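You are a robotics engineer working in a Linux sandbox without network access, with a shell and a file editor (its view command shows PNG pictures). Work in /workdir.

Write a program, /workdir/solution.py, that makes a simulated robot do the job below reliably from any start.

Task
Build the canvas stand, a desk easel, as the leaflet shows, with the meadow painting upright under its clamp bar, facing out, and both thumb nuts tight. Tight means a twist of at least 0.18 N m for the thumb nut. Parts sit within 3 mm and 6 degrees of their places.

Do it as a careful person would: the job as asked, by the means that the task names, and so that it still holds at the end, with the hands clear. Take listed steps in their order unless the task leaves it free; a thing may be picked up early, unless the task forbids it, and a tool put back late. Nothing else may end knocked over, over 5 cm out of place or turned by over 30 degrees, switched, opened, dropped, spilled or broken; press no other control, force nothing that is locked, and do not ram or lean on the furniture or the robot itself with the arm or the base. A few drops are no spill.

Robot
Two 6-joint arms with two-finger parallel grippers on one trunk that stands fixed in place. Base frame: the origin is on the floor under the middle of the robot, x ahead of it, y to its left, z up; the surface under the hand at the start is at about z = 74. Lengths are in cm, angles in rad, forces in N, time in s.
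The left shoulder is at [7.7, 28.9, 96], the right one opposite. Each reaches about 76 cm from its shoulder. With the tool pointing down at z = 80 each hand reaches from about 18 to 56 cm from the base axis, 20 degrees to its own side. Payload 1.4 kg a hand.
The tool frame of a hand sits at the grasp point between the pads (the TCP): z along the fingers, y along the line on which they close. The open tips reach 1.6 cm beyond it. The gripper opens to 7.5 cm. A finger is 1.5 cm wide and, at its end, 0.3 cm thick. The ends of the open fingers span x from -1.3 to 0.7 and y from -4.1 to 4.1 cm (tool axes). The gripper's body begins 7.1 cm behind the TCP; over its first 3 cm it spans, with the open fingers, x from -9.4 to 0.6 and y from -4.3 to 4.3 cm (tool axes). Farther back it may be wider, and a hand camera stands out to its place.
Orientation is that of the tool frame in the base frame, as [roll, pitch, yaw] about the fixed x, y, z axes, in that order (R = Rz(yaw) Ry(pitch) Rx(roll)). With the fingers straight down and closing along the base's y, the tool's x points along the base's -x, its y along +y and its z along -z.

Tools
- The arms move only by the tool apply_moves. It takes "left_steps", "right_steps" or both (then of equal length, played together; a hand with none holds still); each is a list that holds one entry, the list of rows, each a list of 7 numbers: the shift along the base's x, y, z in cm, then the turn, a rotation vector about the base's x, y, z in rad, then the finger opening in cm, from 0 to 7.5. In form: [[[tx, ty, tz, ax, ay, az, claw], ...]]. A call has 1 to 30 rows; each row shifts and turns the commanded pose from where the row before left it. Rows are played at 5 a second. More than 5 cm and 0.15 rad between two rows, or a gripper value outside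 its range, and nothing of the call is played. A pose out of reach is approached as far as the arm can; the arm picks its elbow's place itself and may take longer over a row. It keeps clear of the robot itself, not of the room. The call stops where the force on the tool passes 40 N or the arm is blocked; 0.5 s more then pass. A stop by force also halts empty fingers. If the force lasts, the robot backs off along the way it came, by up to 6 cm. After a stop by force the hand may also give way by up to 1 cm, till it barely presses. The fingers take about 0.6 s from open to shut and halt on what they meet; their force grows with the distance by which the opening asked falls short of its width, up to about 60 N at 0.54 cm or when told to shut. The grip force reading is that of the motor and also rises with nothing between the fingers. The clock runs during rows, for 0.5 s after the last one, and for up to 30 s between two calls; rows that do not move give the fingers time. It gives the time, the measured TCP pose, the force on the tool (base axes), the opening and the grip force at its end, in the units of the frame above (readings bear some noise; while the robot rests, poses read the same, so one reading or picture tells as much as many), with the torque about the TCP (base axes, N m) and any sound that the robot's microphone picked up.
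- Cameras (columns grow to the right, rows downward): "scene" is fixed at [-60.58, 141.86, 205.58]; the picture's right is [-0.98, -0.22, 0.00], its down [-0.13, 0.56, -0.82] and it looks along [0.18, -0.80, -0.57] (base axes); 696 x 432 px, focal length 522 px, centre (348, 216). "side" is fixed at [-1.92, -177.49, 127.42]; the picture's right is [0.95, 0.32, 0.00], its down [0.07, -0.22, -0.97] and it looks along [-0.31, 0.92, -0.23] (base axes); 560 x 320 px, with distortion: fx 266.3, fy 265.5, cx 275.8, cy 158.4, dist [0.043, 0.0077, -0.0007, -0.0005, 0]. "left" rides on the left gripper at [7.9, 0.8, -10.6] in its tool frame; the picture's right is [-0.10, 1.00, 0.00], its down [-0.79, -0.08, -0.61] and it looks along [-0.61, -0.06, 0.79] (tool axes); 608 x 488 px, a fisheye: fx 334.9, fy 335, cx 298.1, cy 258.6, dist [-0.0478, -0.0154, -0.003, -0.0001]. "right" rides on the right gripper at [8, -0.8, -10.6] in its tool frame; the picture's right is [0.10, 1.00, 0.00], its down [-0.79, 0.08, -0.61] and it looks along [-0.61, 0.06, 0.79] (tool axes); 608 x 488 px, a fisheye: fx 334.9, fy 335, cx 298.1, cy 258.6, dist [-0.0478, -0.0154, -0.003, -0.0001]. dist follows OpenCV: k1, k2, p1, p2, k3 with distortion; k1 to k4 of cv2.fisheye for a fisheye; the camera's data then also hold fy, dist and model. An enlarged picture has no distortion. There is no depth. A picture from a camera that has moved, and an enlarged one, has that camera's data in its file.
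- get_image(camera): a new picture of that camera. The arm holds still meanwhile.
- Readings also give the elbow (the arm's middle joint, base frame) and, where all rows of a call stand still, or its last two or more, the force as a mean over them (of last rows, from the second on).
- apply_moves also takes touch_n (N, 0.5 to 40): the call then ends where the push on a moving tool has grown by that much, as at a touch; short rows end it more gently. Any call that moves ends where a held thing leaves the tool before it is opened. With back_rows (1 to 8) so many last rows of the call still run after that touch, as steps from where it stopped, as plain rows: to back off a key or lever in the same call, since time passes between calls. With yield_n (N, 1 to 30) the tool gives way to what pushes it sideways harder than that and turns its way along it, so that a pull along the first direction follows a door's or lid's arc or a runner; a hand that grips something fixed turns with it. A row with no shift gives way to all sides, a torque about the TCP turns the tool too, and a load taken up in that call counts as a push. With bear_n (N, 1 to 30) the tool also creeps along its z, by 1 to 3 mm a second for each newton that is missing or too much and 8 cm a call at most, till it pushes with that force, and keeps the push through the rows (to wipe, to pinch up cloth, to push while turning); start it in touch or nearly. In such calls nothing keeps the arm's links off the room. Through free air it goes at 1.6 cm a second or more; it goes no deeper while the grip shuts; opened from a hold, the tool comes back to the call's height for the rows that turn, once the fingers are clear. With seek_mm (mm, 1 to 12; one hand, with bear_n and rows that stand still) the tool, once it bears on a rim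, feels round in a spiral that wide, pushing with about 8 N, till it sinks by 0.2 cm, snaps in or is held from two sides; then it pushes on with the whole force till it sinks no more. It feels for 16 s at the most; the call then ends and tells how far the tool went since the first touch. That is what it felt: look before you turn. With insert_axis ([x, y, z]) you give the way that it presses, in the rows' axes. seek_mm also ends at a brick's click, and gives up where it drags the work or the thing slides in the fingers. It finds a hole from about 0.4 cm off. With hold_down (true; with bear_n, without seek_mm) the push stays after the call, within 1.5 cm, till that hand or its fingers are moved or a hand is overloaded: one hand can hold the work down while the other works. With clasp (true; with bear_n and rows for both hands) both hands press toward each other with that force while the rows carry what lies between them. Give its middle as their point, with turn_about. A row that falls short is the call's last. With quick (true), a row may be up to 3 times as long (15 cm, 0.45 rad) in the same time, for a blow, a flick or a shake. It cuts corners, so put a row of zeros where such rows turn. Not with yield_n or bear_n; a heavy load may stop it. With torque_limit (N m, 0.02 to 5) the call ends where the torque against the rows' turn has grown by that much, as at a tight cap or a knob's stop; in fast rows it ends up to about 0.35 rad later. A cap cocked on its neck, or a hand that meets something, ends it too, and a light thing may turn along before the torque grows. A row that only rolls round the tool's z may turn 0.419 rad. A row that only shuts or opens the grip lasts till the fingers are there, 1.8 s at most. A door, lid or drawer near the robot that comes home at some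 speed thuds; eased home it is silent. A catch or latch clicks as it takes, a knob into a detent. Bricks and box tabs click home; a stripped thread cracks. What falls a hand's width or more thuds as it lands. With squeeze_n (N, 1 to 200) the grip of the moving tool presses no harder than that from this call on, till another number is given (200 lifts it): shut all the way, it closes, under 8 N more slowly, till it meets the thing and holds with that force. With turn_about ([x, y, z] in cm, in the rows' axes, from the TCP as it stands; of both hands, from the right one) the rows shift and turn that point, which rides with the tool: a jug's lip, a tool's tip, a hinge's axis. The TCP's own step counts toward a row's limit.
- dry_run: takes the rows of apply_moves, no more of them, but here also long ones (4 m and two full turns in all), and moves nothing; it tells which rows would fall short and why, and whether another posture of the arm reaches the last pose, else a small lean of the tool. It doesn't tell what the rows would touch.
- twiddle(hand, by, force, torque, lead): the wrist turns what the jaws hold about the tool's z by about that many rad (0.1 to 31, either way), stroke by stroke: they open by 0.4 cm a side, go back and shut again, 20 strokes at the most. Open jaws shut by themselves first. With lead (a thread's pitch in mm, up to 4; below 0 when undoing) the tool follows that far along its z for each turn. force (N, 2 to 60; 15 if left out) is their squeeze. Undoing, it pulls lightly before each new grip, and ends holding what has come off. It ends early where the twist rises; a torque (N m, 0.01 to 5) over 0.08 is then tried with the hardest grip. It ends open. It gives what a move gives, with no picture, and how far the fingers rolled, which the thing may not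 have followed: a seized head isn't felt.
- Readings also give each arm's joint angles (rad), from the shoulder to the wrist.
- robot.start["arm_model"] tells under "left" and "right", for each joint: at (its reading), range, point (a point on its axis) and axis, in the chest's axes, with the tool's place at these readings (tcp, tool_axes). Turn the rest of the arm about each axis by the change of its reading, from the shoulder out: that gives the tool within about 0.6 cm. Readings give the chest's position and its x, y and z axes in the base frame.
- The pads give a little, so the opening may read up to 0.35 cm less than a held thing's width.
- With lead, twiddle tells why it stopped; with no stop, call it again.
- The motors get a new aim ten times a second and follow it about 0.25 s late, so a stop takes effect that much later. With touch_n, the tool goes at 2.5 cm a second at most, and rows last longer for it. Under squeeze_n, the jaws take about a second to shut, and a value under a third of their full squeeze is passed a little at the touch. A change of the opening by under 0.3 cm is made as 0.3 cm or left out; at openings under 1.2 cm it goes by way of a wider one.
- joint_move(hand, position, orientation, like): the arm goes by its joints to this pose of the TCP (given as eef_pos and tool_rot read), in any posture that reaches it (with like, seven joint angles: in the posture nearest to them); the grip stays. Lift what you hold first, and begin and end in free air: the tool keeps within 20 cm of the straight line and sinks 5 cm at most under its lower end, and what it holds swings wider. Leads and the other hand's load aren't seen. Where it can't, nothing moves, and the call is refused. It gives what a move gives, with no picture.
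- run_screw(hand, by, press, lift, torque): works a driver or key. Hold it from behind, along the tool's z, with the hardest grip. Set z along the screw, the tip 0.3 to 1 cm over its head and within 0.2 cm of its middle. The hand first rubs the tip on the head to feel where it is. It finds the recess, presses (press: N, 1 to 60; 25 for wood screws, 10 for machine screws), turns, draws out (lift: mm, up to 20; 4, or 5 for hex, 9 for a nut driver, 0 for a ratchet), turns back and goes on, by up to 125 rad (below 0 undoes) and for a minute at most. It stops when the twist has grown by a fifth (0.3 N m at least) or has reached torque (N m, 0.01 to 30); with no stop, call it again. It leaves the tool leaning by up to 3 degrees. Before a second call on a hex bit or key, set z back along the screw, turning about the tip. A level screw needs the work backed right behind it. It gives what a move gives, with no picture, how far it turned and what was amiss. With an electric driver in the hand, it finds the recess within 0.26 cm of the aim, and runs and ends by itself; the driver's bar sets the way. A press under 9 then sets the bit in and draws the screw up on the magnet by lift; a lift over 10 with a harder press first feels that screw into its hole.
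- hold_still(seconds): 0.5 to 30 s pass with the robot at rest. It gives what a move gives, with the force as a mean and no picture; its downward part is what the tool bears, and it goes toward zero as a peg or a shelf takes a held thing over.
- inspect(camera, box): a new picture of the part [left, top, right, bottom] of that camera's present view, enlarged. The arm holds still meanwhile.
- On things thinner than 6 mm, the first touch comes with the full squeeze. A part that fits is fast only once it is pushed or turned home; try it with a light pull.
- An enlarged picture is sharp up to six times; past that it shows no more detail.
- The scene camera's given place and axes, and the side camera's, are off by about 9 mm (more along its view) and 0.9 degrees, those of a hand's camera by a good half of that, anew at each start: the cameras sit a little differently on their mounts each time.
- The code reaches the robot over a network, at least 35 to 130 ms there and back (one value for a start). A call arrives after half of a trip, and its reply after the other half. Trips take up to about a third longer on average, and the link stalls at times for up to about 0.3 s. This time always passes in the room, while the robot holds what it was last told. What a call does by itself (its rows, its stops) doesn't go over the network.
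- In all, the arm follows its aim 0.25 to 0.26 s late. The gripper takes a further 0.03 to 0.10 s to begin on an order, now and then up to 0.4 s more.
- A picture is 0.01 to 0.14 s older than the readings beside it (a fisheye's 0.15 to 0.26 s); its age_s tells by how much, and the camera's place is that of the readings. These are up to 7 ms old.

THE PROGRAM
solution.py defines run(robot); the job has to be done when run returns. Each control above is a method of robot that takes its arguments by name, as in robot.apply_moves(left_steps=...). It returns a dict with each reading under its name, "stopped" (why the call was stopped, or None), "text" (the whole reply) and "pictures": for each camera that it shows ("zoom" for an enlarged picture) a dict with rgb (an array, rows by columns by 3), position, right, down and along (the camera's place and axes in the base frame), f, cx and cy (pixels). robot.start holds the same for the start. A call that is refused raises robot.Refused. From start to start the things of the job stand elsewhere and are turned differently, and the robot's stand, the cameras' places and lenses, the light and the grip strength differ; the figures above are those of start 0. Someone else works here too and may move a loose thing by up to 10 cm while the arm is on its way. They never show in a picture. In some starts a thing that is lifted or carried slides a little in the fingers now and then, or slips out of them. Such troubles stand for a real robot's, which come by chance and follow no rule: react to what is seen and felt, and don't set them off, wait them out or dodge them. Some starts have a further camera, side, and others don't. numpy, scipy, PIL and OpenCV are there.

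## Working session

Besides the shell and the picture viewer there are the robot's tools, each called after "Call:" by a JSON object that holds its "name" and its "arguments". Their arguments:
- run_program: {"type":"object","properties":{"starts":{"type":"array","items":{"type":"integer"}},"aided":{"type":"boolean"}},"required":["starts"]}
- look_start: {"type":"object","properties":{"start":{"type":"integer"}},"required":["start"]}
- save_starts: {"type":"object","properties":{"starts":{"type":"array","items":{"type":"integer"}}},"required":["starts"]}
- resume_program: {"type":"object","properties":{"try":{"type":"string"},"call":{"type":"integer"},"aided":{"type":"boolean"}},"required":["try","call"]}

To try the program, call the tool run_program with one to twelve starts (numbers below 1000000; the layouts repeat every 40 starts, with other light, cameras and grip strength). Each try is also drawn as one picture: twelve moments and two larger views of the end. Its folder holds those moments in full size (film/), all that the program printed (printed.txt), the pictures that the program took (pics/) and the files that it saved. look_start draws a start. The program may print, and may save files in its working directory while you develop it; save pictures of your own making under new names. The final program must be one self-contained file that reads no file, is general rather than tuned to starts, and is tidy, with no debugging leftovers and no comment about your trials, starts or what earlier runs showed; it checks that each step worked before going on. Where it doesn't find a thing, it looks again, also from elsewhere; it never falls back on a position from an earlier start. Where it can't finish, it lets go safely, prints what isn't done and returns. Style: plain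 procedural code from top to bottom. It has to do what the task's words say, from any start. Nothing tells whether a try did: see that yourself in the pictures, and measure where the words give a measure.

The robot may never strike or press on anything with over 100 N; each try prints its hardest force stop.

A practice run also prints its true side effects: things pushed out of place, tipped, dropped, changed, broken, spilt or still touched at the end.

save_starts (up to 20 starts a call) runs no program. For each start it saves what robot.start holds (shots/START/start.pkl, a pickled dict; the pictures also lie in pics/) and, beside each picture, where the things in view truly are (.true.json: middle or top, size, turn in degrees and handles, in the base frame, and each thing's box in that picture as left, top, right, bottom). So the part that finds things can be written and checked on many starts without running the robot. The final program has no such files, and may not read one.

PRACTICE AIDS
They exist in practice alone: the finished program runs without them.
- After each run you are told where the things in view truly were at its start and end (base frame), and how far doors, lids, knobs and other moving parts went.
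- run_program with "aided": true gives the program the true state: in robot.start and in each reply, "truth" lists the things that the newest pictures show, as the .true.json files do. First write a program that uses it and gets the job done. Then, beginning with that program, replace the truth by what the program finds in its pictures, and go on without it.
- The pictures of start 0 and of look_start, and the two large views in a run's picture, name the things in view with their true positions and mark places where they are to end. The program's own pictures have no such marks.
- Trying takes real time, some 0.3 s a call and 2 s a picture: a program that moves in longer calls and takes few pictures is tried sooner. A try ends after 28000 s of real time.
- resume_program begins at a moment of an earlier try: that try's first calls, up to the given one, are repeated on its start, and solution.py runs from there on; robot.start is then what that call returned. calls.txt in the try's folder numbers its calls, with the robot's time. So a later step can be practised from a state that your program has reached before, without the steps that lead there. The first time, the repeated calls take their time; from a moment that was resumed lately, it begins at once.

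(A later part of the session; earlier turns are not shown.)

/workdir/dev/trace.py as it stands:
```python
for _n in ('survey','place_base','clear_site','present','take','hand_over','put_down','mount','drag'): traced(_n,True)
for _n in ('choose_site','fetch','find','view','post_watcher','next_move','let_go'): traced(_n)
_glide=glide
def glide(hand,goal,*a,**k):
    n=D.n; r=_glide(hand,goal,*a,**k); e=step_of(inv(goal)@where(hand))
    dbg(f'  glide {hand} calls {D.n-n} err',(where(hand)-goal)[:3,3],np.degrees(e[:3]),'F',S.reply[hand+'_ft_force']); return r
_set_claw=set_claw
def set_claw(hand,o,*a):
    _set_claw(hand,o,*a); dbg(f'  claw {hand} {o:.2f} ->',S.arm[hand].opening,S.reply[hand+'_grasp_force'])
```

View /workdir/tmp/a.png

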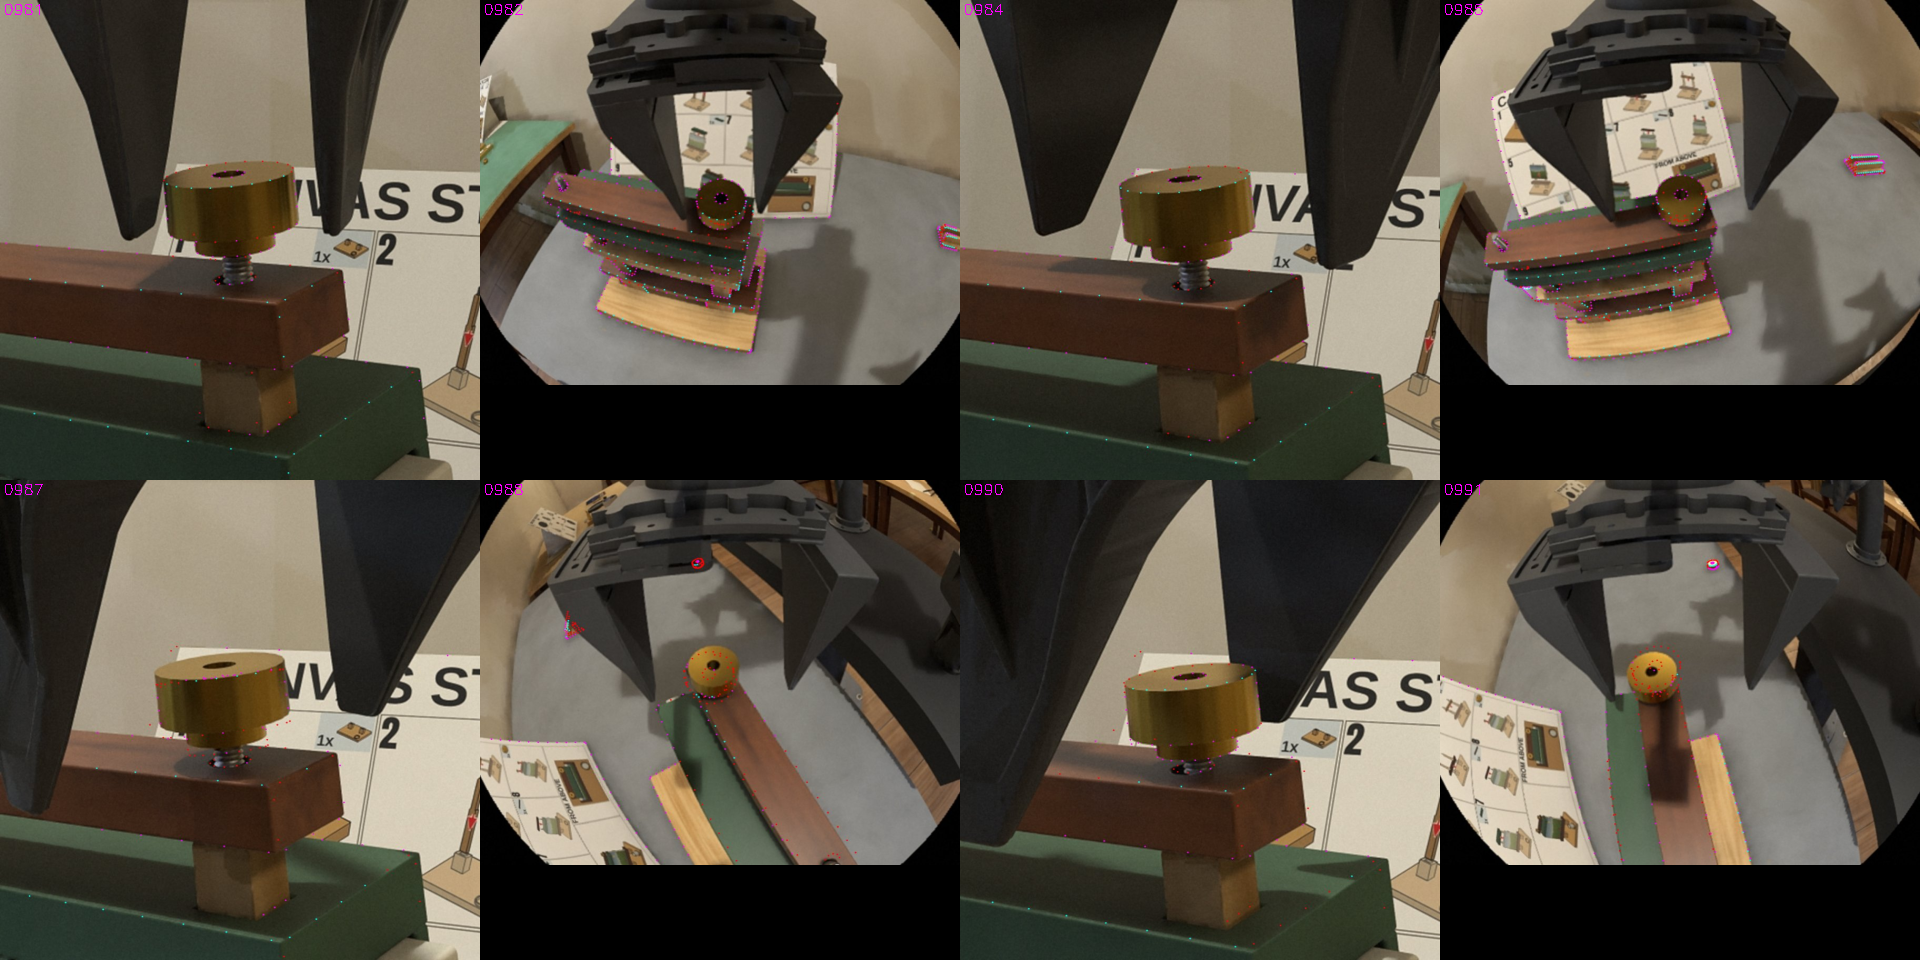

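```bash
cd /workdir; ls; wc -l src/*; cat dev/build.sh; cat src/1_geometry.py src/2_shapes.py src/3_arms.py
```

```text
__pycache__
dev
pics
runs
shots
solution.py
src
start0
tmp
  125 src/1_geometry.py
  199 src/2_shapes.py
   74 src/3_arms.py
  133 src/4_estimate.py
  367 src/5_vision.py
  130 src/6_planning.py
  207 src/6b_grips.py
  124 src/7_motion.py
  396 src/8_steps.py
  151 src/8b_mount.py
   19 src/9_main.py
 1925 total
#!/bin/bash
# build.sh [extra.py] [RUN CALL]
cd /workdir && cat $(LC_ALL=C ls src/[0-9]*.py) > tmp/prog.py && cat tmp/prog.py dev/hook.py dev/trace.py > solution.py
[ -n "$1" ] && [ "$1" != "-" ] && cat "$1" >> solution.py
[ -n "$2" ] && echo "RESUME=('$(basename $(ls -d runs/$2*))',$3)" >> solution.py
python3 -m py_compile solution.py
"""Build the canvas stand with the meadow painting in it.

The hand cameras find the parts by fitting their shapes to the pictures; the same fits calibrate
both arms.  A small planner picks arms, grasps and paths.  Every step is checked by sight or feel.
Lengths are in cm, angles in rad, forces in N; poses are 4 x 4 matrices and may come in stacks.
"""
from types import SimpleNamespace

import cv2
import numpy as np
from scipy.spatial.transform import Rotation

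PI = np.pi
EYE = np.eye(4)
HANDS = ("left", "right")
OTHER = {"left": "right", "right": "left"}
SIDE = {"left": 1, "right": -1}
TABLE_Z = 74.0

S = SimpleNamespace()  # everything the program knows; filled by begin()


class Trouble(Exception):
    """A step did not work out; the text says what went wrong."""


# ------------------------------------------------------------------------------------ geometry

def length(v):
    return np.sqrt((np.asarray(v) ** 2).sum(-1))


def unit(v):
    return np.asarray(v) / (length(v)[..., None] + 1e-12)


def dot(a, b):
    return (a * b).sum(-1)


def skew(v):
    return np.cross(np.eye(3), np.asarray(v)[..., None, :])


def nudge(step):
    """Pose from six numbers: a rotation vector and a shift."""
    step = np.asarray(step, float)
    angle = length(step[..., :3])[..., None, None]
    K = skew(unit(step[..., :3]))
    T = np.zeros(step.shape[:-1] + (4, 4))
    T[..., :3, :3] = np.eye(3) + np.sin(angle) * K + (1 - np.cos(angle)) * (K @ K)
    T[..., :3, 3] = step[..., 3:]
    T[..., 3, 3] = 1
    return T


def step_of(T):
    """The six numbers that nudge() turns into this pose."""
    turn = Rotation.from_matrix(T[..., :3, :3].reshape(-1, 3, 3)).as_rotvec()
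    return np.concatenate([turn.reshape(T.shape[:-2] + (3,)), T[..., :3, 3]], -1)


def at(x=0.0, y=0.0, z=0.0):
    place = np.stack(np.broadcast_arrays(x, y, z), -1)
    T = np.tile(EYE, place.shape[:-1] + (1, 1))
    T[..., :3, 3] = place
    return T


def turn(axis, angle):
    """Rotation about the x, y or z axis (0, 1 or 2)."""
    i, j = (axis + 1) % 3, (axis + 2) % 3
    T = np.tile(EYE, np.shape(angle) + (1, 1))
    T[..., i, i] = T[..., j, j] = np.cos(angle)
    T[..., j, i] = np.sin(angle)
    T[..., i, j] = -T[..., j, i]
    return T


def inv(T):
    out = np.array(T)
    out[..., :3, :3] = np.swapaxes(T[..., :3, :3], -1, -2)
    out[..., :3, 3] = -(out[..., :3, :3] @ T[..., :3, 3:])[..., 0]
    return out


def rotated(T, vectors):
    return vectors @ np.swapaxes(T[..., :3, :3], -1, -2)


def placed(T, points):
    return rotated(T, points) + T[..., None, :3, 3]


def adjoint(T):
    """Carries a small step from the axes of T to the axes that T is given in."""
    R = T[:3, :3]
    return np.block([[R, np.zeros((3, 3))], [skew(T[:3, 3]) @ R, R]])


def aimed(place, z, x):
    """Pose whose z points along z, with its x as near to x as can be."""
    place, z, x = np.broadcast_arrays(place, unit(z), x)
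    x = unit(x - z * dot(x, z)[..., None])
    T = np.tile(EYE, z.shape[:-1] + (1, 1))
    T[..., :3, :] = np.stack([x, np.cross(z, x), z, place], -1)
    return T


def between(A, B, share):
    """Poses on the straight way from A to B."""
    return A @ nudge(np.multiply.outer(share, step_of(inv(A) @ B)))


def apart(A, B):
    """Distance and angle between poses."""
    step = step_of(inv(A) @ B)
    return length(step[..., 3:]), length(step[..., :3])


def grid(*ranges):
    """Every combination of the values, as one flat array for each range."""
    return [a.ravel() for a in np.meshgrid(*ranges, indexing="ij")]


# ------------------------------------------------------------------------------------ the things

# Colours as (brightness, red over green, green over blue) in logarithms, relative to the table.
COLOURS = {
    "table": ((-0.15, 0.02, 0.03), (0.35, 0.06, 0.08)),
    "wood": ((0.10, 0.22, 0.41), (0.42, 0.065, 0.11)),
    "walnut": ((-0.62, 0.42, 0.33), (0.42, 0.10, 0.14)),
    "green": ((-0.35, -0.22, 0.25), (0.45, 0.08, 0.10)),
    "brass": ((-0.20, 0.26, 0.92), (0.55, 0.10, 0.21)),
    "meadow": ((-0.30, -0.17, 0.76), (0.45, 0.12, 0.23)),
    "sky": ((0.00, -0.20, -0.15), (0.40, 0.09, 0.09)),
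    "paper": ((0.60, 0.04, 0.08), (0.25, 0.06, 0.08)),
    "dark": ((-1.30, 0.00, 0.00), (0.35, 0.10, 0.12)),
}
CLASSES = list(COLOURS) + ["pale", None]
ZERO = np.zeros(3)
X, Y, Z = np.eye(3)


def line(a, b, out, face, other=ZERO, radius=0.0, colour=None, gap=0.9):
    """Samples along an edge: centre, tangent, outward, the two face normals, radius, colour."""
    a, b = np.array(a, float), np.array(b, float)
    count = int(np.clip(length(b - a) / gap + 1, 2, 16))
    rim = min(0.25, 0.25 * length(b - a)) * unit(b - a)
    return [np.r_[p, unit(b - a), out, face, other, radius, CLASSES.index(colour)]
            for p in np.linspace(a + rim, b - rim, count)]


def circle(centre, radius, face, outward, colour, round_off=0.0, count=20):
    """Samples round the outer (outward 1) or the inner (outward -1) rim of a flat face."""
    rows = []
    for a in np.arange(count) * 2 * PI / count:
        ray = np.array([np.cos(a), np.sin(a), 0])
        wall = ray if outward > 0 and not round_off else ZERO
        rows.append(np.r_[centre + radius * ray, np.cross(Z, ray), outward * ray, face, wall, round_off,
                          CLASSES.index(colour)])
    return rows


def moved(rows, T):
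    rows = np.array(rows)
    vectors = rotated(T, rows[:, 3:15].reshape(-1, 3)).reshape(-1, 12)
    return list(np.hstack([placed(T, rows[:, :3]), vectors, rows[:, 15:]]))


def box(T, size, colour, bevel=0.03):
    half, rows = np.array(size) / 2, []
    for k, a, b in zip(*grid(range(3), (-1, 1), (-1, 1))):
        along, face, other = np.eye(3)[k], a * np.eye(3)[k - 1], b * np.eye(3)[k - 2]
        mid = (face + other) * (half - bevel)
        rows += line(mid - along * half, mid + along * half, unit(face + other), face, other, bevel, colour)
    return SimpleNamespace(pose=T, half=half, corner=0.0, rows=moved(rows, T))


def drum(low, high, radius, colour):
    rows = circle(high * Z, radius, Z, 1, colour) + circle(low * Z, radius, -Z, 1, colour)
    if radius < 0.5:
        rows = []
    for face, other in ((X, Y), (Y, -X), (-X, -Y), (-Y, X)):
        rows += line(low * Z, high * Z, unit(face + other), face, other, radius, colour, 0.5)
    half = np.array([radius, radius, (high - low) / 2])
    return SimpleNamespace(pose=at(z=(low + high) / 2), half=half, corner=radius, rows=rows)


def square_hole(T, wide, deep, colour, face=Z):
    rows = []
    for out, along in ((X, Y), (-X, Y), (Y, X), (-Y, X)):
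        half = np.array([wide, deep, 0]) / 2
        rows += line((-out - along) * half, (-out + along) * half, out, face, colour=colour, gap=0.5)
    return moved(rows, T)


def depth_to(poses, half, corner, points):
    """Signed distance of points (..., n, 3) from each of k solids, as (..., k, n)."""
    local = np.abs(placed(inv(poses), points[..., None, :, :])) - half[:, None]
    a, b = local[..., 0] + corner[:, None], local[..., 1] + corner[:, None]
    flat = np.hypot(np.maximum(a, 0), np.maximum(b, 0)) + np.minimum(np.maximum(a, b), 0) - corner[:, None]
    tall = local[..., 2]
    return np.hypot(np.maximum(flat, 0), np.maximum(tall, 0)) + np.minimum(np.maximum(flat, tall), 0)


def shape(solids, marks=(), lies=(EYE,), twins=(EYE,), flip=None):
    """A rigid thing.  lies: the ways it can rest on the table, the usual one first;
    twins: the turns that leave it unchanged; flip: a turn that leaves it looking much the same."""
    form = SimpleNamespace(poses=np.array([s.pose for s in solids]), half=np.array([s.half for s in solids]),
                           corner=np.array([s.corner for s in solids]), twins=np.array(twins), flip=flip)
    rows = np.array([row for s in solids for row in s.rows])
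    tips = rows[:, :3] + rows[:, 15:16] * unit(rows[:, 9:12] + rows[:, 12:15])
    form.skin = tips
    for k in (9, 12):
        beyond = tips + 0.2 * rows[:, k:k + 3] - 0.1 * rows[:, 21 - k:24 - k]
        keep = depth_to(form.poses, form.half, form.corner, beyond).min(0) > 0
        rows, tips = rows[keep], tips[keep]
    rows = np.vstack([rows, *marks])
    form.centre, form.tangent, form.out, form.face, form.other = rows[:, :15].reshape(-1, 5, 3).swapaxes(0, 1)
    form.radius, form.colour = rows[:, 15], rows[:, 16].astype(int)
    form.middle = (form.skin.min(0) + form.skin.max(0)) / 2
    form.reach = length(form.skin - form.middle).max()
    form.lies = []
    for way in lies:
        middle = rotated(way, form.middle)
        form.lies.append(at(-middle[0], -middle[1], TABLE_Z - rotated(way, form.skin)[:, 2].min()) @ way)
    return form


def bar(size, offset, hole, colour, extra=(), **traits):
    """A cross bar; its origin is on the underside, midway between the two holes."""
    marks = []
    for x, (z, face) in ((x, top) for x in (-6, 6) for top in ((size[2], Z), (0, -Z))):
        if len(hole) == 2:
            marks += square_hole(at(x, 0, z), *hole, colour, face)
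        else:
            marks += circle(np.array([x, 0, z]), hole[0] / 2, face, -1, colour, count=10)
    return shape([box(at(0, offset, size[2] / 2), size, colour), *extra], marks, **traits)


LEAN = np.radians(10)
RISE = at(0, 2.7, 6.2) @ turn(0, -LEAN)  # midway between the socket mouths, z along the uprights
RING = at(7.5, -5.68, 2.0)
REST_FLOOR = 0.8  # the painting stands this high in its rest
HALF_TURN = turn(2, PI)
ROLLS = turn(0, np.array([0, PI, PI / 2, -PI / 2]))
SPINS = turn(2, np.arange(24) * PI / 12)
LEAFLET_SHEET = at(0, -9.5, 0.2) @ turn(0, -PI / 6)


def finger_outline():
    """The edges of the open fingers that the hand's own camera sees against the table."""
    outer = ((0.54, 0.37, 1.35), (0.56, 0.62, -0.1), (0.58, 0.78, -1.15), (0.6, 1.33, -2.55), (0.63, 2.26, -4.85))
    inner = ((-1.17, 0.07, 1.1), (-1.5, 0.02, 0.45), (-2.85, 0.08, -1.2), (-4.2, 0.18, -2.6))
    rows = []
    for side in (-1, 1):
        for corners, out in ((outer, side * Y), (inner, -side * Y)):
            corners = (np.array(corners) + 3.75 * Y) * (1, side, 1)
            for a, b in zip(corners, corners[1:]):
                rows += line(a, b, out, X, colour="dark", gap=0.3)
        rows += line((0.52, 3.8 * side, 1.5), (0.52, 4.05 * side, 1.5), Z, X, colour="dark")
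    return rows


def all_shapes():
    sockets = [box(RISE @ at(x, 0, -2.3), (3.6, 2.7, 4.6), "wood", 0.08) for x in (-6, 6)]
    mouths = square_hole(RISE @ at(-6), 2.08, 1.28, "wood") + square_hole(RISE @ at(6), 2.08, 1.28, "wood")
    ring = [row for way in (1, -1) for row in circle(RING[:3, 3] + 0.3 * Z, 2.25, Z, way, "brass", 0.25)]
    # A long outward vector marks a soft border: it is judged by its colours and not fitted as an edge.
    scenery = (line((-8, -0.8, 7.3), (8, -0.8, 7.3), 5 * Z, -Y, colour="meadow", gap=1.5)
               + line((-8, -0.8, 13), (3, -0.8, 13), 4 * Z, -Y, colour="sky", gap=1.5)
               + line((-9, -0.8, 1), (-9, -0.8, 6), -1.5 * X, -Y, colour="meadow", gap=0.6)
               + line((9, -0.8, 1), (9, -0.8, 6), 1.5 * X, -Y, colour="meadow", gap=0.6))
    return {
        "base": shape([box(at(z=1), (22, 17, 2), "wood", 0.15), *sockets], mouths + ring, flip=HALF_TURN),
        "upright": shape([box(at(z=6), (2, 1.2, 12), "wood", 0.08), box(at(z=16.35), (1.4, 1.2, 8.7), "wood", 0.08),
                          drum(20.7, 23.1, 0.3, None)], lies=[turn(0, -PI / 2), turn(1, PI / 2)],
                         twins=(EYE, HALF_TURN), flip=at(z=20.7) @ turn(0, PI)),
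        "ledge": bar((20, 5.2, 1.4), -1.3, (2.08, 1.28), "walnut", lies=ROLLS, flip=at(y=-2.6) @ HALF_TURN,
                     extra=[box(at(0, -3.58, 1.75), (20, 0.64, 0.7), "walnut", 0.1)]),
        "back rail": bar((15.6, 2.7, 1.8), 0, (1.48, 1.28), "wood", lies=ROLLS[[0, 2]],
                         twins=(EYE, HALF_TURN)),
        "clamp bar": bar((15.6, 5.1, 2.0), -1.2, (1.48, 1.28), "green", lies=ROLLS, flip=at(y=-2.4) @ HALF_TURN),
        "head rail": bar((15.6, 2.4, 1.2), 0, (0.8,), "walnut", lies=ROLLS[[0, 2]], twins=(EYE, HALF_TURN)),
        "nut": shape([drum(0.4, 1.4, 1.3, "brass"), drum(0, 0.4, 0.8, "brass")],
                     circle(1.4 * Z, 0.33, Z, -1, None, count=8) + circle(ZERO, 0.33, -Z, -1, None, count=8),
                     lies=ROLLS[:3], twins=SPINS),
        "cup": shape([drum(0, 4.2, 1.85, "pale")], circle(4.2 * Z, 1.52, Z, -1, "pale"), lies=ROLLS[:3], twins=SPINS),
        "painting": shape([box(at(z=6.5), (18, 1.6, 13), None, 0.05)], scenery, lies=ROLLS[[0, 3, 2]]),
        "rest": shape([box(at(z=0.4), (12, 6, 0.8), "wood", 0.12)]
                      + [box(at(0, y, 1.8), (11, 1.0, 2), "wood", 0.12) for y in (-1.4, 1.4)]),
        "fingers": shape([box(at(-4.4, 0, -8.1), (10, 10, 2), None)], finger_outline()),
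        "leaflet": shape([box(LEAFLET_SHEET @ at(0, 0.2, 15.05), (42, 0.4, 30.1), "paper")]),
    }


SHAPES = all_shapes()
KINDS = {"leaflet": "leaflet", "base": "base", "painting": "painting", "rest": "rest", "ledge": "ledge",
         "clamp bar": "clamp bar", "upright 1": "upright", "upright 2": "upright", "back rail": "back rail",
         "head rail": "head rail", "cup": "cup", "nut 1": "nut", "nut 2": "nut"}
UPRIGHTS = ("upright 1", "upright 2")
BARS = ("ledge", "back rail", "clamp bar", "head rail")
NUTS = ("nut 1", "nut 2")

SOCKET_DEPTH = 3.6
SHOULDER, NECK, STUD = np.array([12, 20.7, 23.1]) - SOCKET_DEPTH  # the steps of an upright, over its socket
PIVOT = at(z=-SOCKET_DEPTH / 2)
LEANING = RISE @ PIVOT @ turn(0, -0.033) @ inv(PIVOT)  # the uprights sink back as far as their sockets allow
# Where each part ends up on the base, and the heights over that place at which it meets a closer fit.
SEATS = {
    "upright 1": (RISE @ at(-6, 0, -SOCKET_DEPTH), [SOCKET_DEPTH]),
    "upright 2": (RISE @ at(6, 0, -SOCKET_DEPTH), [SOCKET_DEPTH]),
    "ledge": (RISE, [STUD, NECK, SHOULDER]),
    "back rail": (LEANING @ at(z=SHOULDER), [STUD - SHOULDER, NECK - SHOULDER]),
    "painting": (RISE @ at(0, -2.2, 1.4), [0.7]),
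    "clamp bar": (LEANING @ at(z=13.7), [STUD - 13.7, NECK - 13.7]),
    "head rail": (LEANING @ at(z=NECK), [STUD - NECK]),
    "nut 1": (LEANING @ at(-6, 0, NECK + 1.2), [STUD - NECK - 1.2]),
    "nut 2": (LEANING @ at(6, 0, NECK + 1.2), [STUD - NECK - 1.2]),
    "cup": (RING, [0.6]),
}


# ------------------------------------------------------------------------------------ the arms

JOINT_AXES = (2, 1, 1, 1, 2, 0)
LINKS = (EYE, at(2, 0, 0), at(0, 0, 26.4) @ turn(1, -PI / 2), at(24.5, 0, 6), at(7.4, 0, 0), EYE)
FLANGE = at(16.63, 0, -4.4) @ turn(1, PI / 2)
UPPER_ARM, FOREARM, ELBOW_BEND = 26.4, np.hypot(24.5, 6), np.arctan2(6, 24.5)
JOINT_LOW = np.array([-2.0, -1.536, 0.035, -1.536, -1.536, -2.059])
JOINT_HIGH = np.array([2.0, 2.059, 3.054, 1.536, 1.536, 2.059])


def arm_frames(root, joints):
    """The frames of the six joints and of the tool."""
    frames, T = [], root
    for k, axis in enumerate(JOINT_AXES):
        T = T @ LINKS[k] @ turn(axis, joints[..., k])
        frames.append(T)
    return frames + [T @ FLANGE]


def arm_joints(root, T):
    """Joint angles for tool poses, and how far the wrist stays short of a stretched arm."""
    T = inv(root) @ T @ inv(FLANGE)
    wrist = T[..., :3, 3]
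    yaw = np.arctan2(wrist[..., 1], wrist[..., 0])
    A = turn(2, -yaw) @ T
    pitch = np.arctan2(-A[..., 2, 0], A[..., 0, 0])
    out = A[..., 0, 3] - 2 - 7.4 * np.cos(pitch)
    up = wrist[..., 2] + 7.4 * np.sin(pitch)
    span = np.hypot(out, up)
    bend = np.arccos(np.clip((span ** 2 - UPPER_ARM ** 2 - FOREARM ** 2) / (2 * UPPER_ARM * FOREARM), -1, 1))
    shoulder = np.arctan2(out, up) - np.arctan2(FOREARM * np.sin(bend), UPPER_ARM + FOREARM * np.cos(bend))
    elbow = bend + ELBOW_BEND
    joints = [yaw, shoulder, elbow, pitch - shoulder - elbow + PI / 2,
              np.arcsin(np.clip(A[..., 1, 0], -1, 1)), np.arctan2(-A[..., 1, 2], A[..., 1, 1])]
    return np.stack(joints, -1), UPPER_ARM + FOREARM - span


def read_joints(reply, hand):
    q, s = reply[hand + "_joint angles"], -SIDE[hand]
    return np.array([s * q[0], q[1], q[3], q[4], s * (PI / 2 - q[5]), s * q[6]])


def hand_balls():
    """Balls (centre, radius, finger side) that fill the gripper, in the tool's axes."""
    balls = []
    for z, back, radius in ((1.42, -1.2, 0.17), (0.6, -1.6, 0.24), (-0.3, -2.2, 0.33), (-1.3, -3.1, 0.45),
                            (-2.5, -4.2, 0.63), (-3.7, -5.4, 0.85), (-5.0, -6.7, 1.1), (-6.2, -8.0, 1.25)):
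        for x, side in zip(*grid(np.linspace(back + radius, 0.6 - radius, 3 if z > 0 else 4), (-1, 1))):
            balls.append((x, side * radius, z, radius, side))
    balls += [(x, y, -8.2, 1.3, 0) for x, y in zip(*grid(np.linspace(-8.2, -0.6, 4), np.linspace(-4, 4, 4)))]
    balls += [(-4.4, 0, z, 3.2, 0) for z in (-11.5, -15)]
    balls += [(x, 0, -12, 0.7, 0) for x in (0, 1.5, 3, 4.5, 6)] + [(8.4, 0, -11.3, 1.9, 0)]
    return np.array(balls)


HAND_BALLS = hand_balls()
PAD = np.array([-0.35, 0, 0.9])  # the middle of the pads' tips
ARM_BALLS = ((1, 0, 0, 4.5), (1, 0, 7, 3.8), (1, 0, 13, 3.8), (1, 0, 20, 3.8), (2, 0, 0, 4.5), (2, 4, 6, 3.8),
             (2, 9, 6, 3.3), (2, 14, 6, 3.3), (2, 19, 6, 3.3), (3, 0, 0, 4.0), (3, 4, 4, 3.5), (4, 0, 0, 3.3),
             (4, 0, 4.5, 3.3), (4, 0, 8, 3.3))  # joint, x, z, radius
BALL_RADII = np.r_[HAND_BALLS[:, 3], [ball[3] for ball in ARM_BALLS]]


def gripper_points(opening):
    return HAND_BALLS[:, :3] + np.multiply.outer(np.asarray(opening) / 2, HAND_BALLS[:, 4:] * Y)


def ball_centres(hand, joints, opening):
    """Where the balls of a whole arm are at these true joint angles."""
    frames = arm_frames(true_root(hand), joints)
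    links = [placed(frames[k], np.array([[x, 0, z]], float)) for k, x, z, _ in ARM_BALLS]
    return np.concatenate([placed(frames[-1], gripper_points(opening))] + links, -2)
```

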